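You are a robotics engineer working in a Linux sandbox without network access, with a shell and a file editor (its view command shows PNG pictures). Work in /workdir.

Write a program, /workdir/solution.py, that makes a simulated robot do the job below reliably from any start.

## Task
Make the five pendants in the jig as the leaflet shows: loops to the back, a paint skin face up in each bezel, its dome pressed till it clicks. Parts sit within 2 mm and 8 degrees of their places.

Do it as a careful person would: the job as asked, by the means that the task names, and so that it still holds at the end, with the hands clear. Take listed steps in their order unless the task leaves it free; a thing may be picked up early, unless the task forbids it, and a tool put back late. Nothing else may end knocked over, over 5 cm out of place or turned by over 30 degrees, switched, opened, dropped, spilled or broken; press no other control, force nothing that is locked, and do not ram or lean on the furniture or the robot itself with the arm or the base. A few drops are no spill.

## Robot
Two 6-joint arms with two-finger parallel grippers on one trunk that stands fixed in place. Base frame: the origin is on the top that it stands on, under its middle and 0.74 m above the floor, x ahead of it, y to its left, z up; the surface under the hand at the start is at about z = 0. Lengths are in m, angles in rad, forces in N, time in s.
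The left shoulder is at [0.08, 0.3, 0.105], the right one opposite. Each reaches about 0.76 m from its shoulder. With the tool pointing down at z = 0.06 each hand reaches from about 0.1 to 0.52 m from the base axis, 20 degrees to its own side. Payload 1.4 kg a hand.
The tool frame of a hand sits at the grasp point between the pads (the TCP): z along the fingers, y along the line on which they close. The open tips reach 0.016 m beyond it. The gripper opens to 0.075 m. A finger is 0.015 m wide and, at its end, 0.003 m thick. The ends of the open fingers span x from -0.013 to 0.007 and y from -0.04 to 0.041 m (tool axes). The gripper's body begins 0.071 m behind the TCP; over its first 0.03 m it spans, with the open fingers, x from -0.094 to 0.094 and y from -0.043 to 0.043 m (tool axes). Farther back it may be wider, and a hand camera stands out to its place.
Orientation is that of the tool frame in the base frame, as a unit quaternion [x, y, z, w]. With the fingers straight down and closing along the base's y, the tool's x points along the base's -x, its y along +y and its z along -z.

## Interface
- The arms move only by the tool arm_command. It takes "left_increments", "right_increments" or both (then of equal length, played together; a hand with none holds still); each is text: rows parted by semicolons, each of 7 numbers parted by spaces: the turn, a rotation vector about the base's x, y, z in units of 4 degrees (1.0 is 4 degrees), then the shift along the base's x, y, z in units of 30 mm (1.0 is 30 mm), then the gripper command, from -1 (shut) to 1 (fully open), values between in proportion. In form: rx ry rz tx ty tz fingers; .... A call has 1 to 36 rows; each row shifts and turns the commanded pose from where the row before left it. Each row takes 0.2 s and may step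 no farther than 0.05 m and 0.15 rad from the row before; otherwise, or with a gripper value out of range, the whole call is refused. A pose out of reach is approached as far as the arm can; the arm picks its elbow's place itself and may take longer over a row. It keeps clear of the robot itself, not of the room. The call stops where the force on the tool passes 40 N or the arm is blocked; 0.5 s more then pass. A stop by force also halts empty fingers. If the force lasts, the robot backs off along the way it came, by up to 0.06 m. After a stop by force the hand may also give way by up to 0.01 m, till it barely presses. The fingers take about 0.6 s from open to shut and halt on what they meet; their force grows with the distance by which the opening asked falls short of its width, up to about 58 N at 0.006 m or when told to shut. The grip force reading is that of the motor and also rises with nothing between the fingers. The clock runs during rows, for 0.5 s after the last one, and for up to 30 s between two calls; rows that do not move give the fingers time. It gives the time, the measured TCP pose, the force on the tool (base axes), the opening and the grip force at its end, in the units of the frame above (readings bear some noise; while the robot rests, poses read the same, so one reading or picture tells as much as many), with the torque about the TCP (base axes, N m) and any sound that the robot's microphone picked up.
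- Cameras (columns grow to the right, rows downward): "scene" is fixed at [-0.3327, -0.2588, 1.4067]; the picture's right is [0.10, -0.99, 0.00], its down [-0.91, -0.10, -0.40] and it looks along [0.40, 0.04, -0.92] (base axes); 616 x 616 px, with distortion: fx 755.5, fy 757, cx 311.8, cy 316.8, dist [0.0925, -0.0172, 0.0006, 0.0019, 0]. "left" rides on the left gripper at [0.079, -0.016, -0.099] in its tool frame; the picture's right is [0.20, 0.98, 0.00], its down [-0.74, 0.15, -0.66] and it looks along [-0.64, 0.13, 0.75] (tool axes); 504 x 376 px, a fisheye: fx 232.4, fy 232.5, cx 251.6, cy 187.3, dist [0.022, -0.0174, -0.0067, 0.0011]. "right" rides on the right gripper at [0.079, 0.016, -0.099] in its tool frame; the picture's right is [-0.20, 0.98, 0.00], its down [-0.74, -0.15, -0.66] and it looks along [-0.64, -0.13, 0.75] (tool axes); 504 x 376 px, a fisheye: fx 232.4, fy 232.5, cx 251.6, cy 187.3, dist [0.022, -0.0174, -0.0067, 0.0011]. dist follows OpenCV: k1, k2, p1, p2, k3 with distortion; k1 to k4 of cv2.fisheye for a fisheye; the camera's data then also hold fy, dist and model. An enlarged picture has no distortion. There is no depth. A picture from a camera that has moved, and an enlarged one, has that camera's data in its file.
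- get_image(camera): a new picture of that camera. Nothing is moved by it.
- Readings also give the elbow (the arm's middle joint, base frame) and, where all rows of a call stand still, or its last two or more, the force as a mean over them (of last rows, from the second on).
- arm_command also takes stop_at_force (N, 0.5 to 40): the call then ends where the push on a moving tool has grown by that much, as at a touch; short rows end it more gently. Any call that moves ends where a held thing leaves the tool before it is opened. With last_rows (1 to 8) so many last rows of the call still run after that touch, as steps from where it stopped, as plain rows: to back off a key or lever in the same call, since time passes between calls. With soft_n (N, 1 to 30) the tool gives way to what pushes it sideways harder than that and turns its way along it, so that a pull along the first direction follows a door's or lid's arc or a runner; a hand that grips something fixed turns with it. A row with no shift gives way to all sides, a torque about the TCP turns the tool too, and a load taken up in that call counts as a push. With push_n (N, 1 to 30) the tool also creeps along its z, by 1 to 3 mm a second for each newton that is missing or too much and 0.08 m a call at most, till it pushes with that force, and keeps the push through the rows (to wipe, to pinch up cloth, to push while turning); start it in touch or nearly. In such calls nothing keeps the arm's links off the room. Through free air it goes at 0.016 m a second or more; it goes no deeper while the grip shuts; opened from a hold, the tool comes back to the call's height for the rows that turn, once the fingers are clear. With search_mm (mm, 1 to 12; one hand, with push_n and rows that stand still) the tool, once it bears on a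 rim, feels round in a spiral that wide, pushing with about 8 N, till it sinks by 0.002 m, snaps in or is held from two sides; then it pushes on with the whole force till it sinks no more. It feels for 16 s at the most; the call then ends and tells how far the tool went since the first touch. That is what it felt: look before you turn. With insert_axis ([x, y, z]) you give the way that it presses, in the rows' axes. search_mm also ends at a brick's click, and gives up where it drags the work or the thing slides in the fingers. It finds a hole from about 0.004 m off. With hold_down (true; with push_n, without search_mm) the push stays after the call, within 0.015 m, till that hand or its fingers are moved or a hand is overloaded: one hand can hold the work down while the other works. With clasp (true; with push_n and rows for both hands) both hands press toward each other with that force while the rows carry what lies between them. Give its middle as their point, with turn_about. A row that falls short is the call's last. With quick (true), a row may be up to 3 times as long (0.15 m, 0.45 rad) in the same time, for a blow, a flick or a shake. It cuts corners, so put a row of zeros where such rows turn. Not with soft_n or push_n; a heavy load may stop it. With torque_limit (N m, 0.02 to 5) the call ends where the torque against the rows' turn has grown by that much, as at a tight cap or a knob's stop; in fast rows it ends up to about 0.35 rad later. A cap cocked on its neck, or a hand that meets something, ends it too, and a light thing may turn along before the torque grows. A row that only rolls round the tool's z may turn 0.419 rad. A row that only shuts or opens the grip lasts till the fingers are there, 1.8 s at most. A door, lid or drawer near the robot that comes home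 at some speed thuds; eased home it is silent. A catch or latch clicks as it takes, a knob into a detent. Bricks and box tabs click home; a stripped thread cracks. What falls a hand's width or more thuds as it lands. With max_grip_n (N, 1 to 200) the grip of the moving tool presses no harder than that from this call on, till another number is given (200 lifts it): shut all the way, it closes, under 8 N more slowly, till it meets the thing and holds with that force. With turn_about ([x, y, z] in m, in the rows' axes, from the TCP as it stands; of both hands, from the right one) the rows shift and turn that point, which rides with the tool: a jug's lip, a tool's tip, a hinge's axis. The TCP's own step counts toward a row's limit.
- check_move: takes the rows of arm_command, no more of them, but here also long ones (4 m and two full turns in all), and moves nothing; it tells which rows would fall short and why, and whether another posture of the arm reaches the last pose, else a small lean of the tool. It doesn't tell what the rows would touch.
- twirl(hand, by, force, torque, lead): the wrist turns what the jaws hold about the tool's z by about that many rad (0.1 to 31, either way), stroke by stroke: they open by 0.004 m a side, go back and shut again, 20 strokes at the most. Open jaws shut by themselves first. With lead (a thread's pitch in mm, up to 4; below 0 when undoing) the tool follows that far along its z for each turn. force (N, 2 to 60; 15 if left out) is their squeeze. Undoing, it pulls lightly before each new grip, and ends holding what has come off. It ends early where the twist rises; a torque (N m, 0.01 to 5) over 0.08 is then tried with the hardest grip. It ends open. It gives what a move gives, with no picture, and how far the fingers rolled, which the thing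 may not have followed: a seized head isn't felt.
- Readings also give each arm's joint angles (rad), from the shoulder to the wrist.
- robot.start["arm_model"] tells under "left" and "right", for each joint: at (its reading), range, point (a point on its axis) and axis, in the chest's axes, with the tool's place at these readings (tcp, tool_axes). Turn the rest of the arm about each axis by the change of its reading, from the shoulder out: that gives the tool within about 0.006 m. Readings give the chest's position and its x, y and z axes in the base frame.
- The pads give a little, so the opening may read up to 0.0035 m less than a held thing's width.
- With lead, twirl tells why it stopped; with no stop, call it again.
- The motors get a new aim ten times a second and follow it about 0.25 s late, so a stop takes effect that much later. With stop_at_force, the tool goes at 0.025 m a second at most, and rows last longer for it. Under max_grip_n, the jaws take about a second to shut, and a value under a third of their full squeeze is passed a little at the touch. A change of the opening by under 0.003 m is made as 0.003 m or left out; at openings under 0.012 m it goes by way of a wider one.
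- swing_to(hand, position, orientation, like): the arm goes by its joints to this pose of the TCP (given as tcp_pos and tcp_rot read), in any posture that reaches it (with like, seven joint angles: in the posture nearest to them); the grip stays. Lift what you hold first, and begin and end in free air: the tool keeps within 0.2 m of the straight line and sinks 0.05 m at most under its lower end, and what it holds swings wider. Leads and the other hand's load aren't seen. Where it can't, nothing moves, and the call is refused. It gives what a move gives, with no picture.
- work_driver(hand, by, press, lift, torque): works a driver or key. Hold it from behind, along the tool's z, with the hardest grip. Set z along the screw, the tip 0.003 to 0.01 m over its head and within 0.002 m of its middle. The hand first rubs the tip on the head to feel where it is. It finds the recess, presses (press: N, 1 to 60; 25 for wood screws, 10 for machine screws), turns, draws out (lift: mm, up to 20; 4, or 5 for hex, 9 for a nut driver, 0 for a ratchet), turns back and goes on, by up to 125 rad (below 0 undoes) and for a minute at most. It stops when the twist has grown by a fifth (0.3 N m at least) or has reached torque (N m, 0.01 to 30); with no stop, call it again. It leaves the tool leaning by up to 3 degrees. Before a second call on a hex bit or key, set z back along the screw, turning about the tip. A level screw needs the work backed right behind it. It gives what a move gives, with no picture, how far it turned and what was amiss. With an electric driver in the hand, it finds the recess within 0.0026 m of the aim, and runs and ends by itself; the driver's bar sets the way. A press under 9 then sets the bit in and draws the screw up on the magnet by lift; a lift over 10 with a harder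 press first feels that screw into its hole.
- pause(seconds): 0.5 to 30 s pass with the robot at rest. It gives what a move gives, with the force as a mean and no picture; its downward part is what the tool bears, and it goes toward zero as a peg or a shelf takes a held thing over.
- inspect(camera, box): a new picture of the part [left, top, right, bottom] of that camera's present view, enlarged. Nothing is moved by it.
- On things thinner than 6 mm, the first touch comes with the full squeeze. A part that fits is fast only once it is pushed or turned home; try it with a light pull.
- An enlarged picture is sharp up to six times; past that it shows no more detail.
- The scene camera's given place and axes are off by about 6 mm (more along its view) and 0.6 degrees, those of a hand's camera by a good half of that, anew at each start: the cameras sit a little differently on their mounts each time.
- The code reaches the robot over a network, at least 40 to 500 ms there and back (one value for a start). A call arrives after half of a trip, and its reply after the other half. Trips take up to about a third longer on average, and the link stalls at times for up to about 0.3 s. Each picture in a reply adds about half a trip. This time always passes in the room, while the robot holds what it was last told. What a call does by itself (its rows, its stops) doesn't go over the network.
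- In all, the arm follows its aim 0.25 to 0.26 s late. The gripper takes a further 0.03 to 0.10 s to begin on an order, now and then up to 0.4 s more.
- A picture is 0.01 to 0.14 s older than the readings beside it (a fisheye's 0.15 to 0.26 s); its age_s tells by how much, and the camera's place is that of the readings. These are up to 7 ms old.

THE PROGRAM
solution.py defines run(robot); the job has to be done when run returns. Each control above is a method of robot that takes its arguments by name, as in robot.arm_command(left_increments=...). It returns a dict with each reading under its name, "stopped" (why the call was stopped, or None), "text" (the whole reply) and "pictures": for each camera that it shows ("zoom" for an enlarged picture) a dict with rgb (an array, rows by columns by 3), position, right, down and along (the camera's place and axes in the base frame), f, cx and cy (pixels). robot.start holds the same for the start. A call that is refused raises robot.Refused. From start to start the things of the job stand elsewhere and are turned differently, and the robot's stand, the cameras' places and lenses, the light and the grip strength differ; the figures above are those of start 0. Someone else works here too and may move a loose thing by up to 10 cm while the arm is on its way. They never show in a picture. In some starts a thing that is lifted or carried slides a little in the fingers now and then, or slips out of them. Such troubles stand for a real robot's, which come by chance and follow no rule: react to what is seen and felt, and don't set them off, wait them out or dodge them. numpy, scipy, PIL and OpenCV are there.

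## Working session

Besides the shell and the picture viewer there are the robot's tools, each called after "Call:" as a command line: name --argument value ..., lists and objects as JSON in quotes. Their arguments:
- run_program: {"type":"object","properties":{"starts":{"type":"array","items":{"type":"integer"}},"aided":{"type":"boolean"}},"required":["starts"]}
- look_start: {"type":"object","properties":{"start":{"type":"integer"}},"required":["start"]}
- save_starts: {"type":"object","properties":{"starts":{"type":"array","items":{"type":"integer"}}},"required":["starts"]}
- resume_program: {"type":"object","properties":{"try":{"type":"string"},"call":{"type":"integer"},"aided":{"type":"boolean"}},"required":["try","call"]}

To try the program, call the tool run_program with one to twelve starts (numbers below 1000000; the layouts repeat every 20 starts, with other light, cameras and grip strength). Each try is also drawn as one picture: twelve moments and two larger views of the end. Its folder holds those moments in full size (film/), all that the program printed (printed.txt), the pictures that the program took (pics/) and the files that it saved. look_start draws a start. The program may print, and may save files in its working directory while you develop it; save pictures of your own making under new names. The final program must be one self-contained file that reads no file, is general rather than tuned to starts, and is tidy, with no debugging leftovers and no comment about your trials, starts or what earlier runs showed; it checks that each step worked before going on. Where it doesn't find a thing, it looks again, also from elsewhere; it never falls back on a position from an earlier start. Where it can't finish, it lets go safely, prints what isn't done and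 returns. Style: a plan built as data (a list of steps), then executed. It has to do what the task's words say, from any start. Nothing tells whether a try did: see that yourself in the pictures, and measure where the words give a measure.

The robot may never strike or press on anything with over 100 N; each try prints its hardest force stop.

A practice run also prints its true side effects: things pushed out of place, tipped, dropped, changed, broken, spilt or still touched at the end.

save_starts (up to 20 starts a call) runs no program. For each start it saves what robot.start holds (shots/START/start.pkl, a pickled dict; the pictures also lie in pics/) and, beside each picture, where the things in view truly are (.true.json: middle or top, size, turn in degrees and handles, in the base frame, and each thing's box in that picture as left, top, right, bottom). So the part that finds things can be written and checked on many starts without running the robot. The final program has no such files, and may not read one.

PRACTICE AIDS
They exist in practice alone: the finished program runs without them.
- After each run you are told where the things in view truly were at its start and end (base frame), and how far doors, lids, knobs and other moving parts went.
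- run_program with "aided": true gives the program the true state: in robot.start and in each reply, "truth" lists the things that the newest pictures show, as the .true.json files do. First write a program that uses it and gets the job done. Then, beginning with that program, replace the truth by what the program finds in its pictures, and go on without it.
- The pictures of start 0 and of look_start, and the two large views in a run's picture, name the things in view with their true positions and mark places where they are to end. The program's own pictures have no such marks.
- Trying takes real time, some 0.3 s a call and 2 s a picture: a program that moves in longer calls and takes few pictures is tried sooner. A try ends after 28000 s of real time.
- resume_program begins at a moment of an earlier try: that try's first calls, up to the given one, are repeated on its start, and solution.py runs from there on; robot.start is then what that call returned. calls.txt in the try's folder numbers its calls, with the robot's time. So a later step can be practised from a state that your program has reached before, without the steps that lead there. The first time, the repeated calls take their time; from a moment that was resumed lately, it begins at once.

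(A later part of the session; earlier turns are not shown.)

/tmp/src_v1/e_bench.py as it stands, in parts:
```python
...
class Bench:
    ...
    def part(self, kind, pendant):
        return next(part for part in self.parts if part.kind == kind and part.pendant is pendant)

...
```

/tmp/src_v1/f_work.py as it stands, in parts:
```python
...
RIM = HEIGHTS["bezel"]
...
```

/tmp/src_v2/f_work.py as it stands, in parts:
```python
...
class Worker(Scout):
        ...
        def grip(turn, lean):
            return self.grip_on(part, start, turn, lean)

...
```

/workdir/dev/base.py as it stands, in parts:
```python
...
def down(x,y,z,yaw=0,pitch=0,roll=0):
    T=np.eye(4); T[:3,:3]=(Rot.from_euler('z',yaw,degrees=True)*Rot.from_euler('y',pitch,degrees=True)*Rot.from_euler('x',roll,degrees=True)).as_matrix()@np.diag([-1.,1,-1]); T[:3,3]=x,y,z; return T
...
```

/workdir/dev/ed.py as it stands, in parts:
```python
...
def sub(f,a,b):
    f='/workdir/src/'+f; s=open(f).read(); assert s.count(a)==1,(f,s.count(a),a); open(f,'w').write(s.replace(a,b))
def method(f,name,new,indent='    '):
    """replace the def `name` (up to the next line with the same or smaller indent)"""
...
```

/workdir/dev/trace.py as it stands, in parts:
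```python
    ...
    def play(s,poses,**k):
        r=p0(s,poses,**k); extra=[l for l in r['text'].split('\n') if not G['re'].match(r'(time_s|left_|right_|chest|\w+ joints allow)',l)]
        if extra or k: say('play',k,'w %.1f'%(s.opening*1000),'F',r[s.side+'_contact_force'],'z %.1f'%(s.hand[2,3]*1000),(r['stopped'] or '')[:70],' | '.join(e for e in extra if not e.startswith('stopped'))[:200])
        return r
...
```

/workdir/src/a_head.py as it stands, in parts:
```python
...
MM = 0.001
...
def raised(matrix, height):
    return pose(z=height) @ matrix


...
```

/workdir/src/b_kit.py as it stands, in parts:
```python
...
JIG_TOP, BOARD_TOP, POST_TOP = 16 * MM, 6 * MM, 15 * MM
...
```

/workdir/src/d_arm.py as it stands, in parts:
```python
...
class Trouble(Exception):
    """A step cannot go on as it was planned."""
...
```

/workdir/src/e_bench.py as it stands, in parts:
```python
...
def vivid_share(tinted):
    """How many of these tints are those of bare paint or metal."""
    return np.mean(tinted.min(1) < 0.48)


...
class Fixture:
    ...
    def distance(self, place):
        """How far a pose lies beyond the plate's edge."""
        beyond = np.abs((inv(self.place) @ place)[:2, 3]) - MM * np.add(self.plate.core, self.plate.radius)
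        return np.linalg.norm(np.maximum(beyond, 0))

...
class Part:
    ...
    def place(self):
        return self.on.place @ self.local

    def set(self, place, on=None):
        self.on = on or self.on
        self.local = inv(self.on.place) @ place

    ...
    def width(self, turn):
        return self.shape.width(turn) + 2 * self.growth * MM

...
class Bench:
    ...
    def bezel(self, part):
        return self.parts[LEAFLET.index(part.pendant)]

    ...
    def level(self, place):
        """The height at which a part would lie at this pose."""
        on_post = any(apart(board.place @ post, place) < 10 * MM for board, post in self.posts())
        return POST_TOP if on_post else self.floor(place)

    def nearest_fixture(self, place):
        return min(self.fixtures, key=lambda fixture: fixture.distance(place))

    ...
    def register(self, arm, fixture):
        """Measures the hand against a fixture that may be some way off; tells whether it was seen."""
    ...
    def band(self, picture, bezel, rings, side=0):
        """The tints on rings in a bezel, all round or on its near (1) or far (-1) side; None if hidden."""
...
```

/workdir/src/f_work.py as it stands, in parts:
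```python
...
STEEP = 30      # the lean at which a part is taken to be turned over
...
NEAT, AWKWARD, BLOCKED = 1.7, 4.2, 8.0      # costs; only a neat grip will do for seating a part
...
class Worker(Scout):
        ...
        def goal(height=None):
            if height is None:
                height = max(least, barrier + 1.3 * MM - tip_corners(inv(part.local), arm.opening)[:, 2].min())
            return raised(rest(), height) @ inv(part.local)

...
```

```bash
cd /workdir; cat src/c_vision.py src/e_bench.py | tail -c +29501
```

```text
cture, model, guess, radius, part.turns(3 * DEG, turn), 0.6 * MM):
                yield fit(picture, model, start, part.spread(*sigma), 1.5 * MM)
            if part.on in self.arms:
                yield fit(picture, model, raised(guess, -2.5 * MM), part.spread(*sigma), 2 * MM)

        def aslant():
            turns = part.turns(6 * DEG, turn + 12 * DEG)
            for tilt, base in product(tilts(11, 23), [guess] + [levelled(guess, z) for z in levels]):
                for _, start in match(picture, model, base @ tilt, radius + 3 * MM, turns, 0.9 * MM,
                                      1 + int(radius / (30 * MM))):
                    yield fit(picture, model, start, part.spread(8, 8, 5, 5), 3 * MM)

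        def best_of(fits):
            best = Fit(guess, 0.0, 0)
            for found in fits:
                if (found.support > best.support + 0.03 and found.support * found.count > 40
                        and bears_out_side(picture, part, found.pose)
                        and (not by_colour or self.may_be(picture, part, found.pose))):
                    best = found
                if best.support > SURE:
                    break
            return best

        best = best_of(upright())
        if best.support < FAIR:
            other = best_of(aslant())
            best = other if other.support > max(best.support + 0.12, FAIR) else best
        if best.support > LIKELY and part.kind == "bezel":
            best = best._replace(pose=turned_to_loop(picture, part, best.pose))
        return best

    def measure_sides(self, picture, part, *bounds, **options):
        """Measures a part each way up that it may lie; gives the way that fits best, and that fit."""
        fits = []
        for side in part.sides():
            if not fits or fits[0][1].support <= SURE:
                fits.append((side, self.measure(picture, side, *bounds, **options)))
        return max(fits, key=lambda tried: tried[1].support)

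    def locate(self, picture, part, *bounds, **options):
        """Measures a part near its last pose; tells whether it is there."""
        side, found = self.measure_sides(picture, part, part.place, *bounds, **options)
        if found.support > LIKELY:
            part.set(found.pose)
            part.flipped = side.flipped
        return found.support > LIKELY

    def band(self, picture, bezel, rings, side=0):
        """The tints on rings in a bezel, all round or on its near (1) or far (-1) side; None if hidden."""
        toward = side * apply(inv(bezel.place), picture.camera[:3, 3])[:2] if side else None
        points = Contour(bezel.shape, rings, toward=toward, cone=0.5).rings.reshape(-1, 3)
        colours = picture.colours(apply(bezel.place, points))
        if colours is None:
            raise Trouble(f"the {bezel.name} is hidden")
        return tints(colours)

    def is_glazed(self, picture, bezel):
        """Whether all of a bezel's opening looks pale, as it does under a dome."""
        return vivid_share(self.band(picture, bezel, [(-inset, RIM / MM) for inset in (1, 2, 4, 7, 11)])) < 0.06

    def lies_flat(self, picture, skin):
        """Whether a skin's paint covers its bezel's floor up to the far wall, and none of the rim."""
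        bezel = self.bezel(skin)
        paint = np.median(self.band(picture, bezel, [(-inset, RIM / MM) for inset in (5, 8, 11)]), 0)
        metal = np.array(COLOURS[bezel.colour])
        floor, rim = (np.mean((band - (paint + metal) / 2) @ (paint - metal) > 0)
                      for band in (self.band(picture, bezel, [(-1.6, (FLOOR + HEIGHTS["skin"]) / MM)], -1),
                                   self.band(picture, bezel, [(1.6, RIM / MM)])))
        return np.linalg.norm(paint - COLOURS[skin.colour]) < 0.4 and floor > 0.8 and rim < 0.08
```

```bash
cd /workdir; head -c 29000 src/f_work.py
```

```text
# ------------------------------------------------------------------ getting about

HOVER = 25 * MM
ROOM = 10 * MM      # between the hand and the robot itself, as a rule
LEANS = (0, -6, 8, -12, 16, -18, 24)


def leaning(degrees):
    """A lean of the hand about the line on which it closes; above zero its body goes away from the camera."""
    return twist([-degrees * DEG, 0, 0, 0, 0, 0])


def within(hand, goal, across, height):
    """Whether the hand is at a goal; the limits also hold for the rim of a part between its fingers."""
    miss = untwist(inv(goal) @ hand)
    shift = (hand - goal)[:3, 3]
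    return (np.linalg.norm(shift[:2]) < across and abs(miss[2]) * 20 * MM < across
            and abs(shift[2]) < height and np.linalg.norm(miss[:2]) * 20 * MM < height)


class Scout(Bench):
    """Moves the arms, one at a time, and finds things."""

    def __init__(self, robot):
        super().__init__(robot)
        self.away = set(self.arms)      # the arms that are not parked
        self.reach = {}
        self.failed_searches = Counter()

    def park(self, arm):
        if arm in self.away:
            arm.open_to(FULL_OPENING)
            arm.travel(arm.station(0, 0.22, 0.12))
            self.away.remove(arm)

    def make_room(self, arm):
        for other in self.arms:
            if other is not arm:
                self.park(other)

    def use(self, arm):
        """Gets an arm ready for work: the other one is parked, and its camera knows the fingertips."""
        self.make_room(arm)
        self.away.add(arm)
        for bearing, radius, z in ((0, 0.22, 0.12), (0, 0.3, 0.09), (40, 0.3, 0.09), (20, 0.2, 0.07),
                                   (55, 0.2, 0.07), (-20, 0.28, 0.12), (60, 0.3, 0.14)):
            if not arm.knows_tips:
                arm.open_to(FULL_OPENING)
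                arm.travel(arm.station(arm.inward * bearing * DEG, radius, z))
                arm.find_tips()
        if not arm.knows_tips:
            raise Trouble(f"the {arm.side} camera cannot make out its fingertips")

    def reaches(self, arm, hand, room=ROOM):
        """Whether an arm can work at a pose, with this much room to spare."""
        key = arm, room, (hand.round(4) + 0).tobytes()
        if key not in self.reach:
            self.reach[key] = arm.spans(hand) and self.has_room(arm, hand, room)
        return self.reach[key]

    def has_room(self, arm, hand, room):
        """Near its foot, the mast or the other arm, the robot is asked whether the hand is clear of it."""
        across = arm.inward * hand[1, 3] > 0.05
        if min(arm.radius(hand), np.linalg.norm(hand[:2, 3])) > 0.2 and not across:
            return True
        self.make_room(arm)
        tighter = pose(*(room * unit(arm.foot - hand[:2, 3]) * (-1 if across else 1)), -3 * MM) @ hand
        return arm.clear([raised(hand, HOVER + arm.RISE)]
                         + [tighter @ pose(yaw=side * room / 0.12) for side in (1, -1)])

    def stance(self, place, turns):
        """An arm that can work at a pose with one of these turns, and the hand's pose against it."""
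        self.reach.clear()
        arms = sorted(self.arms, key=lambda arm: arm not in self.away)
        for lean, arm, turn in product(LEANS[:4], arms, turns):
            hand = pose(yaw=turn * DEG) @ leaning(lean)
            if self.reaches(arm, place @ hand):
                self.use(arm)
                return arm, hand
        raise Trouble("no arm reaches the spot")

    def get_bearings(self, arm, fixture):
        if not self.register(arm, fixture):
            raise Trouble(f"the {arm.side} hand cannot make out the {fixture.name}")

    def steer(self, arm, goal, look, across, height, easing=0.15):
        """Lowers the hand onto goal() and looks, again and again, till it is truly there or keeps being held up."""
        held_up = 0
        for attempt in range(9):
            arm.lower(goal())
            held_up += (arm.hand - goal())[2, 3] > 1.5 * MM
            look()
            slack = 1 + easing * max(attempt - 2, 0)
            if within(arm.hand, goal(), slack * across, slack * height):
                return
            if held_up > 3:
                break
        arm.failed.append(goal())
        raise Trouble(f"the {arm.side} hand does not settle where it should")

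    def lookouts(self):
        """Moves the hands from one high view to the next; gives each arm as it arrives."""
        for bearing, radius in ((0, 0.22), (50, 0.22), (-50, 0.24), (25, 0.3), (-80, 0.26), (60, 0.33)):
            for arm in self.arms[::-1]:
                goal = arm.station(arm.inward * bearing * DEG, radius, 0.12)
                work_there = any(fixture.place is not None and apart(fixture.place, goal) < 0.3
                                 for fixture in self.fixtures)
                if bearing >= 0 or work_there:
                    self.make_room(arm)
                    self.away.add(arm)
                    arm.travel(goal)
                    yield arm

    def survey(self):
        """Finds the jig, the boards and the parts; the hands look where the scene camera cannot."""
        def unseen():
            return [fixture for fixture in self.fixtures if fixture.place is None]

        def notice(picture, x, y):
            for fixture in unseen():
                self.notice_fixture(picture, fixture, pose(x, y, 0, -np.pi / 2), 0.2)

        self.make_room(None)
        lookouts = self.lookouts()
        while unseen():
            for y in (-0.42, -0.14, 0.14, 0.42):
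                if unseen():
                    notice(self.scene_view(pose(0.23, y), 0.33), 0.23, y)
            if unseen():
                arm = next(lookouts, None)
                if arm is None:
                    raise Trouble(f"the {unseen()[0].name} is nowhere to be seen")
                notice(arm.view(ring(levelled(arm.hand, 0), 0.3)), *arm.hand[:2, 3])
        for board in self.boards:
            self.notice_parts(self.scene_view(board.place, 0.17), board.place, 0.13, [POST_TOP], on_posts=True)
        for spot in self.bare_spots():
            if len(self.known()) < len(self.parts):
                self.look_over(spot)

    def bare_spots(self):
        """The middles of those halves of the boards that have bare posts, the barest first."""
        halves = Counter((board, np.sign(post[0, 3])) for board, post in self.bare_posts())
        return [board.place @ pose(70 * MM * side) for (board, side), _ in halves.most_common()]

    def view_from_above(self, spot):
        """A picture of what lies round a spot, taken by the hand that is nearer to it."""
        arm = min(self.arms, key=lambda arm: arm.radius(spot) + 0.05 * (arm not in self.away))
        self.use(arm)
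        arm.open_to(FULL_OPENING)
        bearing, radius = np.clip(arm.bearing(spot), -1.4, 1.4), np.clip(arm.radius(spot) + 0.03, 0.2, 0.35)
        arm.travel(arm.station(bearing, radius, 0.1))
        fixture = self.nearest_fixture(spot)
        if fixture.distance(spot) < 40 * MM and not self.register(arm, fixture):
            self.notice_fixture(arm.view(ring(levelled(spot, 0), 0.3)), fixture, fixture.place, 0.12)
            self.register(arm, fixture)
        return arm.view(ring(levelled(spot, 0), 0.13))

    def look_over(self, spot, stray=None):
        """Looks round a spot for the missing parts, and harder for one that has strayed."""
        picture = self.view_from_above(spot)
        self.notice_parts(picture, spot, 0.1, [POST_TOP, BOARD_TOP / 2], on_posts=stray is None)
        if stray and stray.missing:
            self.notice_stray(picture, stray, spot, 0.085)

    def topple(self, spot, stray):
        """Pushes a fallen part that stands on its edge near a spot over to its freer side, and looks there."""
        place = self.find_standing(self.view_from_above(spot), stray, spot)
        if place is None:
            return
        obstacles, height = self.obstacles(stray)[:, :2], self.floor(place) + 0.75 * stray.width(0)
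        start, end = sorted((pose(*apply(place, [side * 25 * MM, 0, 0])[:2], height, -np.pi / 2) for side in (-1, 1)),
                            key=lambda at: np.linalg.norm(obstacles - at[:2, 3], axis=1).min())
        arm, hand = self.stance(start, (0, 30, -30, 60, -60))
        arm.grip()
        arm.lower(raised(start @ hand, 12 * MM))
        arm.lower(start @ hand)
        arm.glide(end @ hand)
        arm.rise(HOVER)
        self.look_over(end, stray)

    def look_from_scene(self, spot):
        self.make_room(None)
        fixture = self.nearest_fixture(spot)
        self.notice_fixture(self.scene_view(fixture.place, 0.28), fixture, fixture.place, 0.12)
        self.notice_parts(self.scene_view(spot, 0.16), spot, 0.11, [BOARD_TOP])

    def search(self, part):
        """Looks for a missing part, where it is likely and then all over; it yields at each sighting."""
        likely = self.bare_spots()
        if part.left_at is not None:
            likely = [pose(y=y * MM) @ part.left_at for y in (0, 50, -50)]
        elif part.on is not None:
            likely.sort(key=lambda spot: apart(spot, part.place))
        ys = [fixture.place[1, 3] for fixture in self.fixtures]
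        all_over = [pose(x, y) for x in (0.13, 0.3) for y in np.arange(min(ys) - 0.15, max(ys) + 0.24, 0.16)]
        all_over.sort(key=lambda spot: apart(spot, likely[0]) if likely else 0)
        by_hand, on_edge = (partial(look, stray=part) for look in (self.look_over, self.topple))
        if self.failed_searches[part] < 2:
            for look, spots in ((by_hand, likely), (on_edge, likely * part.fell), (self.look_from_scene, all_over),
                                (by_hand, all_over), (on_edge, all_over * part.fell)):
                for spot in spots:
                    look(spot)
                    if not part.missing:
                        yield
        self.failed_searches[part] += 1
        self.misleading.clear()
        raise Trouble(f"the {part.name} is nowhere to be seen")


# ------------------------------------------------------------------ handling the parts

# For each kind, in metres.  tips, highest: how far above its underside the fingertips take it, as a rule
# and at the most.  higher: how much more if it is upside down.  barrier: how far above its seat the fence
# or rim round it ends.  drop: how far above its seat it is let go at the least.  across: how well it has
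# to be centred for that.
Handling = namedtuple("Handling", "tips highest higher barrier drop across")
HANDLING = {"bezel": Handling(4.5 * MM, 7.0 * MM, 1.5 * MM, FENCE_HEIGHT, 1.7 * MM, 0.7 * MM),
            "skin": Handling(0.6 * MM, 1.7 * MM, 0.0, RIM - FLOOR, 1.5 * MM, 0.9 * MM),
            "dome": Handling(4.0 * MM, 5.5 * MM, 3.0 * MM, RIM - FLOOR - HEIGHTS["skin"], 4.5 * MM, 0.9 * MM)}

# turn and lean: of the hand against the part.  spare: between an open finger and the part.
# hand: its pose in the part's frame.  cost: how awkward the grip is.
Grip = namedtuple("Grip", "turn lean spare hand cost")
STEEP = 30      # the lean at which a part is taken to be turned over
SPARES = (7 * MM, 3.5 * MM)
SAG = 1.5 * MM      # how far the hand sinks while its fingers shut
NEAT, AWKWARD, BLOCKED = 1.7, 4.2, 8.0      # costs; only a neat grip will do for seating a part

# How a part is carried.  spin is its turn against where it is to rest: on a post of a board or,
# where post is None, in its seat.  A part that is upside down goes to one of the jig's LEDGES instead.
Carry = namedtuple("Carry", "arm grip spin fixture post")
LEDGES = [pose(x * MM, 67 * MM, 6 * MM) for x in (-82, 82)]       # just above its back edge, beside the nests


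def tip_corners(hand, opening):
    return apply(hand, [(x * opening / 2, y * TIP_HALF_WIDTH, 0) for x in (-1, 1) for y in (-1, 1)])


class Worker(Scout):
    """Carries out the steps."""

    def __init__(self, robot):
        super().__init__(robot)
        self.carry = None

    # Choosing how to carry

    def grip_on(self, part, place, obstacles, turn, lean, spare):
        """A grip on a part, raised as far as it may be to keep the fingers off what stands round it."""
        handling, width = HANDLING[part.kind], part.width(turn)
        hand = pose(z=handling.tips + handling.higher * part.flipped, yaw=turn) @ leaning(lean)
        x, y, z = apply(inv(place @ hand), obstacles).T
        above = np.maximum(z, 0)
        in_the_way = ((np.abs(x) > width / 2 - 2 * MM) & (np.abs(x) < width / 2 + spare + 5 * MM + 0.2 * above)
                      & (y > -7.5 * MM) & (y < 7.5 * MM + 0.87 * above))
        lift = max([0, *(z[in_the_way] + SAG + 0.5 * MM)]
                   + [self.floor(pose(*corner)) - corner[2] - 1.0 * MM
                      for corner in tip_corners(place @ hand, width + 2 * spare)])
        excess = max(handling.tips + lift - handling.highest, 0)
        skew = 0 if part.shape is ROUND else round(abs(wrap(turn, np.pi / 2)), 3)
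        cost = (abs(lean) * (lean != STEEP) / (8 if part.kind == "skin" else 10) + 2 * (spare < SPARES[0])
                + (2 + skew / 2 if skew else 0) + lift / (5 * MM) + (BLOCKED + 2 * excess / MM if excess else 0))
        return Grip(turn, lean, spare, raised(hand, lift - excess), cost)

    def grips(self, part, place, leans=LEANS):
        turns = np.arange(0, 360, 15) * DEG
        if part.kind == "bezel":        # the fingers keep off the loop
            turns = turns[np.abs(np.cos(turns)) > 0.7]
        obstacles = self.obstacles(part)
        obstacles = obstacles[np.linalg.norm(obstacles - place[:3, 3], axis=1) < 60 * MM]
        return [self.grip_on(part, place, obstacles, *style) for style in product(turns, leans, SPARES)]

    def way(self, part, start, end, grips, most=NEAT, room=ROOM):
        """The best arm, grip of at most this cost and spin that take a part between two poses, or None."""
        arms = [arm for arm in self.arms if max(arm.radius(start), arm.radius(end)) < arm.LONGEST]
        ends = {spin: end @ pose(yaw=spin) for spin in np.arange(0, 2 * np.pi - DEG, part.period or 15 * DEG)}
        options = []
        for arm, grip in product(arms, [grip for grip in grips if grip.cost <= most]):
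            cost = (grip.cost + arm.strain(start @ grip.hand) + 0.3 * (arm not in self.away)
                    + 0.3 * abs(np.sin(grip.turn)) * (part.kind == "bezel"))
            options += [(cost + arm.strain(ends[spin] @ grip.hand), arm, grip, spin) for spin in ends]
        for _, arm, grip, spin in sorted(options, key=lambda option: option[0]):
            if all(self.reaches(arm, place @ grip.hand, room) for place in (start, ends[spin])):
                return arm, grip, spin
        return None

    def onward(self, part, start):
        """How to carry a part from a pose to its seat or, if it is upside down, to a ledge; or None."""
        if not part.flipped:
            way = self.way(part, start, self.seat(part), self.grips(part, start))
            return way and Carry(*way, self.jig, None)
        # The gripper's body hangs low on the side that it leans to; it has to miss the parts and the leaflet.
        # A loop has to swing up between the fingers.
        grips = [grip for grip in self.grips(part, start, [STEEP]) if grip.cost <= NEAT
                 and self.level(start) == POST_TOP and (part.kind != "bezel" or np.cos(grip.turn) > 0.85)
                 and self.clear_of_leaflet(start @ grip.hand @ pose(0, 0.094, 0.1))]
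        options = [(arm, grip, ledge, [start @ grip.hand, self.jig.place @ ledge @ leaning(-STEEP)])
                   for arm, grip, ledge in product(self.arms, grips, LEDGES)]
        for arm, grip, ledge, hands in sorted(options, key=lambda option: sum(map(option[0].strain, option[3]))):
            if all(self.reaches(arm, hand) for hand in hands):
                return Carry(arm, grip, 0.0, self.jig, ledge)
        return None

    def choose(self, part):
        """How to carry a part: straight onward if that can be done, else to an empty post, or None."""
        self.reach.clear()
        if carry := self.onward(part, part.place):
            return carry
        grips = self.grips(part, part.place)
        empty = sorted(self.bare_posts(), key=lambda spot: apart(spot[0].place @ spot[1], self.seat(part)))
        demands = ((0, ROOM), (NEAT, ROOM), (AWKWARD, ROOM), (BLOCKED, ROOM / 3), (np.inf, ROOM / 3))
        for demand, turn, (board, post) in product(demands, (0, 75, -75) if part.period else (0,), empty):
            post = post @ pose(yaw=turn * DEG - np.pi / 2 - yaw_of(board.place))
            way = self.way(part, part.place, board.place @ post, grips, *demand)
            if way and self.onward(part, board.place @ post):
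                return Carry(*way, board, post)
        return None

    # Picking

    def sight(self, arm, part, sigma, radius, levels=()):
        """Measures a part that lies under the hand; where it does not show, that pose is not tried again."""
        if part.on is self.bezel(part):
            self.look_at_nest(arm, part)
            return True
        picture = arm.view(part.solid(radius / MM + 3))
        if part.kind == "dome" and part.on is self.jig:
            self.mask_others(picture, part)
        seen = self.locate(picture, part, sigma, radius, levels)
        if not seen:
            arm.failed.append(arm.hand)
        return seen

    def approach(self, part):
        """Brings the open hand over a part and measures it afresh; tells whether it is there."""
        arm, grip = self.carry[:2]
        self.use(arm)
        arm.open_to(part.width(grip.turn) + 2 * SPARES[0])
        goal = part.place @ grip.hand
        arm.lower(raised(goal, max(HOVER, arm.SAFE_HEIGHT - goal[2, 3])))
        fixture = self.nearest_fixture(part.place)
        if fixture.distance(part.place) < 40 * MM:
            self.register(arm, fixture)
        if not self.sight(arm, part, (1, 10, 10, 1.5), 24 * MM, LEVELS):
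            self.doubt(part)
        return not part.missing

    def suits(self, part, most):
        """Fits the chosen grip to the part as it was last measured; tells whether it still serves."""
        arm, chosen = self.carry[:2]
        grip = self.grip_on(part, part.place, self.obstacles(part), *chosen[:3])
        self.carry = self.carry._replace(grip=grip)
        goal = part.place @ grip.hand
        return (grip.cost <= most and abs(yaw_of(inv(arm.hand) @ goal)) < 20 * DEG
                and self.reaches(arm, goal, ROOM / 5))

    def pick(self, part, attempt):
        def look():
            if not self.sight(arm, part, (0.4, 3, 3, 1.5), 5 * MM):
                raise Trouble(f"the {part.name} is not where it was")

        arm, grip = self.carry[:2]
        arm.open_to(part.width(grip.turn) + 2 * grip.spare)
        above = max(other.solid()[:, 2].max() for other in [part, *self.contents(part)]) + 4 * MM
        above -= (part.place @ grip.hand)[2, 3]
        self.steer(arm, lambda: raised(part.place @ grip.hand, above), look, grip.spare / 2, 3 * MM)
        self.steer(arm, lambda: part.place @ grip.hand, look, 1.2 * MM, 0.9 * MM, 0.15 * (1 + attempt))
        arm.grip()
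        if arm.opening > part.width(grip.turn) + 2 * MM:
            self.let_go(arm)
            self.doubt(part)
            raise Trouble(f"the fingers meet something wider than the {part.name}")
        part.set(part.place, arm)
        part.local[0, 3] = 0
        part.done.clear()
        arm.rise(HOVER + 5 * MM)
        self.check_grip(arm, part)
        turn = 20 * DEG if grip.cost <= NEAT else 50 * DEG
        if not self.locate(arm.view(part.solid(8)), part, (1.5, 3, 0.8, 1.5), 4 * MM, turn=turn):
            raise Trouble(f"the {part.name} cannot be made out in the hand")

    def fetch(self, part, attempt):
        """Finds a part and picks it up in a grip that suits where it goes next."""
        search, costs = self.search(part), [NEAT, AWKWARD, BLOCKED, np.inf]
        while costs:
            if part.missing:
                next(search)
            self.carry, flipped = self.choose(part), part.flipped
            if self.carry is None:
                if self.level(part.place) == POST_TOP:
                    break
                self.doubt(part)
            elif self.approach(part) and self.suits(part, costs.pop(0)) and part.flipped == flipped:
                part.fell = part.fell and part.kind == "dome"       # only its click tells how a dome lies
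                return self.pick(part, attempt)
        raise Trouble(f"no grip suits the {part.name}")

    def check_grip(self, arm, part):
        if not arm.holds():
            raise Trouble(f"the {part.name} has slipped out of the hand")

    def follow(self, picture, part):
        """Measures a held part again if it has slid in the fingers; a dome is too faint for that."""
        if part.kind == "dome":
            return
        unmoved = fit(picture, part.model, part.place, spread(0.1, 0.1, 0.1, 0.05), 0.4 * MM).support > FAIR
        if not unmoved and not self.locate(picture, part, (2, 3, 1, 2), 6 * MM):
            raise Trouble(f"the {part.name} cannot be made out in the hand")

    # Placing

    def look_at_nest(self, arm, part):
        """Measures the hand against the nest and against the bezel in it; gives the picture."""
        picture = self.view_nest(arm, part)
        bezel, bare = self.bezel(part), picture.hidden.copy()
        if part is not bezel:
            self.mask(picture, [other for other in self.known(bezel) if other.kind != "dome"])
            found = fit(picture, bezel.model, levelled(bezel.place, JIG_TOP), spread(0.2, 1, 0.5, 0.1), 2 * MM)
            if found.support < LIKELY:
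                raise Trouble(f"the {bezel.name} cannot be made out in its nest")
            bezel.set(found.pose)
            picture.hidden = bare
        return picture

    def put(self, part):
        """Carries the held part to its seat or post and lets go of it there."""
        arm, _, spin, fixture, post = self.carry
        handling = HANDLING[part.kind]
        barrier, least = (handling.barrier, handling.drop) if post is None else (0, 1.7 * MM)

        def rest():
            return (self.seat(part) if post is None else fixture.place @ post) @ pose(yaw=spin)

        def goal(height=None):
            if height is None:
                height = max(least, barrier + 1.3 * MM - tip_corners(inv(part.local), arm.opening)[:, 2].min())
            return raised(rest(), height) @ inv(part.local)

        def look(widely=False):
            self.check_grip(arm, part)
            if widely or post is not None:
                self.follow(arm.view(part.solid(8)), part)
                self.get_bearings(arm, fixture)
            else:
                self.follow(self.look_at_nest(arm, part), part)
            if tilt_of(goal()) > 35 * DEG or arm.margin(goal()) < 0.03:
                raise Trouble(f"the {part.name} sits too far askew in the hand")

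        arm.lower(goal(barrier + 20 * MM))
        look(widely=True)
        self.steer(arm, lambda: goal(barrier + 6 * MM), look, 1.5 * MM, 2.5 * MM)
        self.steer(arm, goal, look, handling.across if post is None else 1.5 * MM, 1.4 * MM)
        self.release(part, rest())
        self.let_go(arm)

    def let_go(self, arm):
        arm.grip(arm.opening + 12 * MM)
        arm.rise(HOVER)

    def set_aside(self, part, lean=0, height=None):
        """Lays the held part down on a free spot of the table, or lets go of it at this height over one."""
        arm = part.on
        spots = [arm.station(bearing * DEG, radius, 0) for bearing in range(-85, 86, 5)
                 for radius in (0.2, 0.23, 0.26, 0.29, 0.32, 0.35)]
        free = [spot for spot in spots
                if spot[0, 3] < self.jig.place[0, 3] + 0.03 and np.linalg.norm(spot[:2, 3]) > 0.2
                and all(apart(other.place, spot) > 70 * MM for other in self.known(part))]
        free.sort(key=lambda spot: 0.01 * apart(spot, self.jig.place)
                  - min(self.nearest_fixture(spot).distance(spot), 45 * MM))
        height = height or 1 * MM - min(apply(part.local, hull(part.shape, part.growth, 0, 0))[:, 2].min(), 0)
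        goals = (raised(spot, height) @ leaning(lean) for spot in free)
        goal = next((goal for goal in goals if self.reaches(arm, goal)), None)
        if goal is None:
            raise Trouble(f"there is no room to lay down the {part.name}")
        arm.travel(raised(goal, arm.CARRY_HEIGHT))
        arm.lower(raised(goal, 9 * MM))
        arm.lower(goal)
        self.release(part, levelled(part.place, 0))
        self.let_go(arm)

    def turn_over(self, part):
        """Drags the lightly held part over the jig's back edge, where it pivots in the fingers, and lays it down."""
        arm, grip, _, jig, ledge = self.carry
        hang = part.width(grip.turn + np.pi / 2) / 2

        def behind(distance, above=0):
            return jig.place @ ledge @ pose(0, distance * MM, above * MM + max(hang - 20 * MM, 0)) @ leaning(-STEEP)

        def look():
            self.check_grip(arm, part)
            self.get_bearings(arm, jig)

        arm.lower(behind(30, 20))
        look()
        self.steer(arm, lambda: behind(30), look, 3 * MM, 1.5 * MM)
        arm.play([arm.aim] * 2, max_grip_n=4)
        for waypoint in ((12, 0), (2, 1), (-10, 3), (-12, 3)):
            arm.glide(behind(*waypoint))
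        arm.rise(2 * HOVER)
        self.check_grip(arm, part)
        self.set_aside(part, -STEEP, hang + 2 * MM)
        self.lose(part)
        part.flipped = False

    # Checking and mending

    def visit(self, part):
        """Brings an open hand over a part's nest; gives its arm."""
        place = levelled(self.seat(self.bezel(part))) @ pose(z=RIM)
        arm, hand = self.stance(place, (0, 30, -30))
        arm.open_to(55 * MM)
        arm.lower(raised(place @ hand, HOVER))
        self.get_bearings(arm, self.jig)
        return arm

    def is_seated(self, arm, part, slack=1.0):
        """Looks whether a part lies in its seat, and notes where it is."""
        picture = self.look_at_nest(arm, part)
        bezel, seat = self.bezel(part), self.seat(part)
        if (part.kind == "skin" and self.lies_flat(picture, part)
                or part.kind == "dome" and self.is_glazed(picture, bezel)):
            part.set(seat, bezel)
            part.missing = False
            return True
        part.set(levelled(part.place, seat[2, 3]), self.jig)
        if part.kind == "dome":
            self.mask_others(picture, part)
        sigma = (0.5, 3, 2, 0.3) if part is bezel else (3, 3, 2, 2)
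        part.missing = not self.locate(picture, part, sigma, 20 * MM, [JIG_TOP + RIM])
        miss = inv(seat) @ part.place
        if (part is not bezel or part.missing or part.flipped or np.linalg.norm(miss[:2, 3]) > slack * 1.2 * MM
                or abs(yaw_of(miss)) > slack * 4 * DEG or tilt_of(miss) > 4 * DEG or miss[2, 3] > 1.8 * MM):
            return False
        part.set(levelled(part.place, JIG_TOP))
        return True

    def tuck(self, part, turns):
        """Closes the fingers on a part just above its bezel's rim, so that an edge resting there slips in."""
        def rim():
            return levelled(self.bezel(part).place, JIG_TOP + RIM + SAG + 2.5 * MM)

        arm, hand = self.stance(rim(), turns)
        width = part.width(yaw_of(hand))
        arm.open_to(width + 22 * MM)
        arm.lower(raised(rim() @ hand, HOVER))
        self.register(arm, self.jig)
        for height, across, up in ((14 * MM, 3 * MM, 3 * MM), (0, 0.7 * MM, 0.6 * MM)):
            self.steer(arm, lambda: raised(rim() @ hand, height), lambda: self.look_at_nest(arm, part), across, up)
        arm.grip(width + 0.5 * MM)
        self.let_go(arm)
        return arm

    def settles(self, arm, part, slack):
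        """Whether a part that was let go at its nest is seated, if need be after tucking it in."""
        if self.is_seated(arm, part, slack):
            return True
        for turns in ((0,), (90, -90)):
            astray = part.kind != "dome" if part.missing else apart(part.place, self.seat(part)) > 8 * MM
            if part.kind == "bezel" or part.flipped or astray:
                break
            if self.is_seated(self.tuck(part, turns), part, slack):
                return True
        return False

    def back_off(self):
        """Takes the hands straight up out of the work, and notes a part that has slipped out."""
        for arm in self.away:
            arm.play([raised(arm.aim, max(arm.CARRY_HEIGHT - arm.hand[2, 3], 0))] * 3)
        if self.held() and not self.held().on.holds():
            part = self.held()
            self.release(part, part.place)
            self.lose(part)

    def clear_away(self):
        """Puts down what is still held and parks the hands."""
        try:
            if self.held():
                self.set_aside(self.held())
            self.make_room(None)
        except Trouble as trouble:
            print(f"The hands are not parke
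```

```bash
cd /workdir; tail -c +29001 src/f_work.py; cat src/g_plan.py
```

```text
d: {trouble}.")

    # The steps

    def seat_part(self, part, attempt):
        """Brings a part into its seat, by way of a post if need be."""
        slack = min(1 + 0.15 * attempt, 1.6)
        lies_near = part.on not in (None, *self.arms) and apart(part.place, self.seat(part)) < 30 * MM
        if lies_near and not part.flipped and self.settles(self.visit(part), part, slack):
            return
        for _ in range(5):
            if part is not self.held():
                self.fetch(part, attempt)
            if part.flipped and self.carry.fixture is self.jig:
                self.turn_over(part)
                continue
            self.put(part)
            if self.carry.post is None and self.settles(self.carry.arm, part, slack):
                return
            if self.carry.post is None:
                break
        raise Trouble(f"the {part.name} did not come to rest in its seat")

    def press(self, dome, attempt):
        """Presses a dome with the shut fingertips till it clicks."""
        def top():
            return levelled(self.seat(dome)) @ pose(z=HEIGHTS["dome"] + 7 * MM)

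        if attempt > 1:
            self.tuck(dome, (0,) if attempt % 2 else (90, -90))
        arm, hand = self.stance(top(), (0, 30, -30))
        arm.grip()
        arm.lower(raised(top() @ hand, 12 * MM))
        if attempt:
            self.register(arm, self.jig)
        self.look_at_nest(arm, dome)
        self.steer(arm, lambda: top() @ hand, lambda: self.look_at_nest(arm, dome), 1.2 * MM, 2.5 * MM)
        heard = arm.push_down(36 if attempt else 28)
        arm.rise(HOVER)
        if not re.search("snap|click", heard):
            dome.done.clear()
            dome.flipped = dome.fell
            raise Trouble(f"the {dome.name} did not click")

    def check(self, bezel, attempt):
        """Looks whether a finished pendant still sits well in its nest."""
        if not self.is_seated(self.visit(bezel), bezel, min(1.2 + 0.15 * attempt, 1.7)):
            bezel.done.clear()
            raise Trouble(f"the {bezel.name} has shifted in its nest")


# ------------------------------------------------------------------ the plan

Step = namedtuple("Step", "stage action part")
ACTIONS = {"seat": Worker.seat_part, "press": Worker.press, "check": Worker.check}
STAGES = (("bezel", ["seat"]), ("skin", ["seat"]), ("dome", ["seat", "press"]), ("bezel", ["check"]))
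ROUNDS, TRIES = 3, 3


def make_plan(worker):
    """The leaflet's steps.  Within a stage the parts nearest to the jig go first, which frees their posts."""
    def distance(part):
        return np.inf if part.missing else apart(part.place, worker.jig.place)

    return [Step(stage, action, part)
            for stage, (kind, actions) in enumerate(STAGES)
            for part in sorted((part for part in worker.parts if part.kind == kind), key=distance)
            for action in actions]


def undone(plan):
    return [step for step in plan if step.action not in step.part.done]


def next_step(plan, failures, held):
    """Of the earliest stage, the step for the part in the hand or else the one whose turn it is."""
    first = {}
    for step in undone(plan):
        first.setdefault(step.part.pendant, step)
    ready = [step for step in first.values() if failures[step] < ROUNDS * TRIES]
    return min(ready, key=lambda step: (step.stage, step.part is not held, failures[step] // TRIES), default=None)


def execute(worker, plan):
    """Works through the plan.  After a round of failed tries, a step starts afresh from its bezel."""
    failures = Counter()
    while step := next_step(plan, failures, worker.held()):
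        try:
            if worker.held() and (worker.held() is not step.part or failures[step] % TRIES == 0):
                worker.set_aside(worker.held())
            ACTIONS[step.action](worker, step.part, failures[step])
            step.part.done.add(step.action)
        except (Trouble, worker.robot.Refused) as trouble:
            print(f"To {step.action} the {step.part.name}: {trouble}.")
            worker.back_off()
            failures[step] += 1
            if failures[step] % TRIES == 0:
                worker.bezel(step.part).done.clear()


def run(robot):
    worker = Worker(robot)
    try:
        worker.survey()
    except Trouble as trouble:
        print(f"No pendant is made: {trouble}.")
        return
    plan = make_plan(worker)
    execute(worker, plan)
    worker.clear_away()
    for step in undone(plan):
        print(f"Not done: {step.action} the {step.part.name}.")
```

```bash
cd /workdir; mkdir -p keep/040 && cp src/*.py keep/040/; cat dev/ed.py; cat dev/x11.py; cat dev/abort.py; cat dev/x8.py; cat dev/build.py
```

```text
import re
def sub(f,a,b):
    f='/workdir/src/'+f; s=open(f).read(); assert s.count(a)==1,(f,s.count(a),a); open(f,'w').write(s.replace(a,b))
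def method(f,name,new,indent='    '):
    """replace the def `name` (up to the next line with the same or smaller indent)"""
    f='/workdir/src/'+f; s=open(f).read()
    m=re.findall(r'^%sdef %s\(.*?(?=^\n*(?:%s\S|\S)|\Z)'%(indent,name,indent),s,re.S|re.M) if False else None
    L=s.split('\n'); at=[i for i,l in enumerate(L) if l.startswith(f'{indent}def {name}(')]; assert len(at)==1,(name,at)
    i=at[0]; j=i+1
    while j<len(L) and (not L[j].strip() or L[j].startswith(indent+' ')): j+=1
    while not L[j-1].strip(): j-=1
    new=new.strip('\n').split('\n') if new.strip() else []
    if not new: j+=1
    open(f,'w').write('\n'.join(L[:i]+new+L[j:]))

_seat=Worker.seat_part
def _flip_first(s,part,attempt):
    s.spoilt=getattr(s,'spoilt',set())
    pick=int(abs(s.robot.start['left_tcp_pos'][0]*1e4))
    if part not in s.spoilt and not part.missing and (s.parts.index(part)+pick)%EVERY==0:
        s.spoilt.add(part); s.reach.clear()
        part.flipped=True; s.carry=s.onward(part,part.place); part.flipped=False; s.carry or print('no way',part.name)
        if s.carry and s.approach(part) and s.suits(part,9):
            s.pick(part,0); s.turn_over(part); print('FLIPPED',part.name)
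    _seat(s,part,attempt)
ACTIONS['seat']=_flip_first
_let=Worker.set_aside
def _snap_aside(s,part,*a):
    arm=part.on; arm.view(ring(arm.hand,45*MM)); _let(s,part,*a); arm.view(ring(raised(arm.hand,-30*MM),45*MM))
Worker.set_aside=_snap_aside
EVERY=2

_search=Worker.search
def _search_once(s,part):
    try: yield from _search(s,part)
    except Trouble as t:
        if 'nowhere' not in str(t): raise
        print('GIVE UP',part.name); s.failed_searches[part]=9; s.given_up=getattr(s,'given_up',0)+1
        if s.given_up>12: raise SystemError('abort')
        raise
Worker.search=_search_once

_put=Worker.put
def _bad_put(s,part):
    s.dropped=getattr(s,'dropped',set()); robot=s.robot
    rng=np.random.default_rng(int(abs(robot.start['left_tcp_pos'][0]*1e4+robot.start['right_tcp_pos'][1]*1e7))+s.parts.index(part))
    if part not in s.dropped and rng.random()<DROP:
        s.dropped.add(part); arm=part.on
        goal=(s.seat(part) if s.carry.post is None else s.carry.fixture.place@s.carry.post)@pose(yaw=s.carry.spin)@inv(part.local)
        route=arm.route(arm.corrected(goal,-1)); route=[arm.within_limits(p) for p in route+route[-1:]*2]; k=int(rng.integers(min(3,len(route)-3),len(route)-2)); route=route[:k+3]
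        key,text=list(arm.rows(route).items())[0]; rows=text.split('; '); g=2*(arm.opening+4*MM)/FULL_OPENING-1
        rows=[r if i<k else ' '.join(r.split()[:6]+['%.4f'%g]) for i,r in enumerate(rows)]
        reply=robot.arm_command(**{key:'; '.join(rows)}); arm.note(reply); arm.aim=arm.read if reply['stopped'] else route[-1]; arm.grip()
        raise Trouble('DROPPED at %d/%d'%(k,len(route)))
    _put(s,part)
Worker.put=_bad_put
DROP=0.35
import sys,glob
src=''.join(open(f).read() for f in sorted(glob.glob('/workdir/src/*.py')))
if sys.argv[1:]==['final']: out=src
else:
    for f in sys.argv[1:]: src+='\n'+open(f).read()
    out=src+'\n_SOURCE=%r\n'%src+open('/workdir/dev/trace.py').read()+open('/workdir/dev/rec.py').read()
compile(out,'solution','exec'); open('/workdir/solution.py','w').write(out); print(len(src.splitlines()),'lines')
```

```bash
cd /workdir/dev; cat > e.py <<'EOF'
from ed import *
# A: drag
sub('f_work.py','''        arm.play([arm.aim] * 2, max_grip_n=4)
        for waypoint in ((12, 0), (2, 1), (-10, 3), (-12, 3)):
''','''        arm.play([arm.aim] * 2, max_grip_n=2.5)
        for waypoint in ((16, 0), (11, 0), (6, 0), (2, 1), (-2, 1), (-6, 2), (-10, 3), (-12, 3)):
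''')
sub('f_work.py','''        # A loop has to swing up between the fingers.
        grips = [grip for grip in self.grips(part, start, [STEEP]) if grip.cost <= NEAT
                 and self.level(start) == POST_TOP and (part.kind != "bezel" or np.cos(grip.turn) > 0.85)
''','''        # The part has to hang down by its longer way, and a loop has to swing up between the fingers.
        grips = [grip for grip in self.grips(part, start, [STEEP]) if grip.cost <= NEAT
                 and self.level(start) == POST_TOP and (part.kind != "bezel" or np.cos(grip.turn) > 0.85)
                 and part.width(grip.turn) < part.width(grip.turn + np.pi / 2) + 1 * MM
''')
# B
sub('f_work.py','''ROOM = 10 * MM      # between the hand and the robot itself, as a rule
''','''ROOM = 10 * MM      # between the hand and the robot itself, as a rule
NEAR = 75 * MM      # a fixture that lies so near the hand's work is measured afresh
''')
sub('f_work.py','if fixture.distance(spot) < 40 * MM and not self.register(arm, fixture):','if fixture.distance(spot) < NEAR and not self.register(arm, fixture):')
sub('f_work.py','if fixture.distance(part.place) < 40 * MM:','if fixture.distance(part.place) < NEAR:')
sub('f_work.py','min(self.nearest_fixture(spot).distance(spot), 45 * MM))','min(self.nearest_fixture(spot).distance(spot), 55 * MM))')
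sub('f_work.py','''        arm.failed.append(goal())
        raise Trouble(f"the {arm.side} hand does not settle''','''        arm.failed.append(goal())
        arm.lag = np.zeros(6)
        raise Trouble(f"the {arm.side} hand does not settle''')
sub('f_work.py','''        if not seen:
            arm.failed.append(arm.hand)
        return seen
''','''        if not seen:
            arm.failed.append(arm.hand)
        elif part.place[2, 3] < 0:      # nothing lies below the table, so the hand is higher than it reads
            arm.lift -= part.place[2, 3]
            part.set(raised(part.place, -part.place[2, 3]))
        return seen
''')
# C
method('e_bench.py','is_glazed','''
    def is_glazed(self, picture, dome):
        """Whether a bezel's opening looks pale under its dome: all of it, unless the dome may lie upside down."""
        rings = [(-inset, RIM / MM) for inset in ((7, 11) if dome.fell else (1, 2, 4, 7, 11))]
        return vivid_share(self.band(picture, self.bezel(dome), rings)) < 0.06
''')
sub('f_work.py','self.is_glazed(picture, bezel)','self.is_glazed(picture, part)')
EOF
python3 e.py && cd .. && python3 dev/build.py && grep -n "is_glazed" dev/*.py | head; python3 dev/digest.py 040 -q | head -40
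```

```text
1976 lines
dev/e.py:39:method('e_bench.py','is_glazed','''
dev/e.py:40:    def is_glazed(self, picture, dome):
dev/e.py:45:sub('f_work.py','self.is_glazed(picture, bezel)','self.is_glazed(picture, part)')
##### 040_start40 lowers 521 relays 26
   112 == set_aside gold square bezel 
   119 PRINT FLIPPED gold square bezel
   119 == look_over [ 86. -588.]
   121 locate sq-bezel False 0.00/0 x41 [ 0.0 0.0 0.0 | 0.00 0.00 0.00] notice_stray tilt 0 z 4.0
   121 locate sq-bezel^ False 0.00/0 x41 [ 0.0 0.0 0.0 | 0.00 0.00 0.00] notice_stray tilt 0 z 4.0
   121 == look_over [ 86. -538.]
   124 locate sq-bezel False 0.00/0 x41 [ 0.0 0.0 0.0 | 0.00 0.00 0.00] notice_stray tilt 0 z 4.0
   124 locate sq-bezel^ False 0.00/0 x41 [ 0.0 0.0 0.0 | 0.00 0.00 0.00] notice_stray tilt 0 z 4.0
   124 == look_over [ 86. -638.]
   126 locate sq-bezel False 0.00/0 x41 [ 0.0 0.0 0.0 | 0.00 0.00 0.00] notice_stray tilt 0 z 4.0
   126 locate sq-bezel^ False 0.00/0 x41 [ 0.0 0.0 0.0 | 0.00 0.00 0.00] notice_stray tilt 0 z 4.0
   132 == look_from_scene [ 130. -511.]
   135 noticed gold square bezel^ [ 63. -615. 0.] 94 notice_parts
   138 locate sq-bezel False 0.00/0 x54 [ 0.0 0.0 0.0 | 0.00 -0.00 0.00] sight tilt 0 z 0.0
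   189 == set_aside gold square bezel 
   196 == look_over [ 80. -533.]
   198 locate sq-bezel False 0.00/0 x41 [ 0.0 0.0 0.0 | 0.00 0.00 0.00] notice_stray tilt 0 z 4.0
   198 locate sq-bezel^ False 0.00/0 x41 [ 0.0 0.0 0.0 | 0.00 0.00 0.00] notice_stray tilt 0 z 4.0
   198 == look_over [ 80. -483.]
   200 noticed gold square bezel [ 78. -530. 0.] 6 notice_parts
   203 locate sq-bezel^ False 0.00/0 x54 [ 0.0 0.0 -0.0 | -0.00 -0.00 0.00] sight tilt 0 z 0.0
   253 PRINT no way copper oval bezel
   335 PRINT To seat the pink round skin: the right hand cannot make out the jig.
   356 locate ro-skin True 0.99/111 x20 [-28.3 -0.1 0.0 | -1.33 15.50 -14.30] sight tilt 28 z 7.7
   357 choose pink round skin right turn 0 lean -18 spare 7.0 tips 0.6 cost 2.2 spin 0 POST
   372 within [ -0.9 -0.2 -0.1 | 0.96 -3.48 -2.34] False (5 misses) pick pink round skin 
   525 == set_aside blue round skin 
   532 PRINT FLIPPED blue round skin
   532 == look_over [ 284. -430.]
   534 noticed blue round skin^ [ 281. -429. 0.] -90 notice_parts
   599 == set_aside blue round skin 
   606 == look_over [ 287. -429.]
   608 noticed blue round skin [ 287. -428. 0.] -90 notice_parts
   664 == set_aside clear square dome 
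   671 PRINT FLIPPED clear square dome
   671 == look_over [ 287. -431.]
   673 noticed clear square dome [ 291. -435. 0.] -121 notice_parts
   765 == set_aside clear oval dome 
   772 PRINT FLIPPED clear oval domeTraceback (most recent call last):
  File "/workdir/dev/digest.py", line 26, in <module>
    if note: print('  ',re.sub(r'  +',' ',l)[:130])
             ~~~~~^^^^^^^^^^^^^^^^^^^^^^^^^^^^^^^^^
BrokenPipeError: [Errno 32] Broken pipe
```

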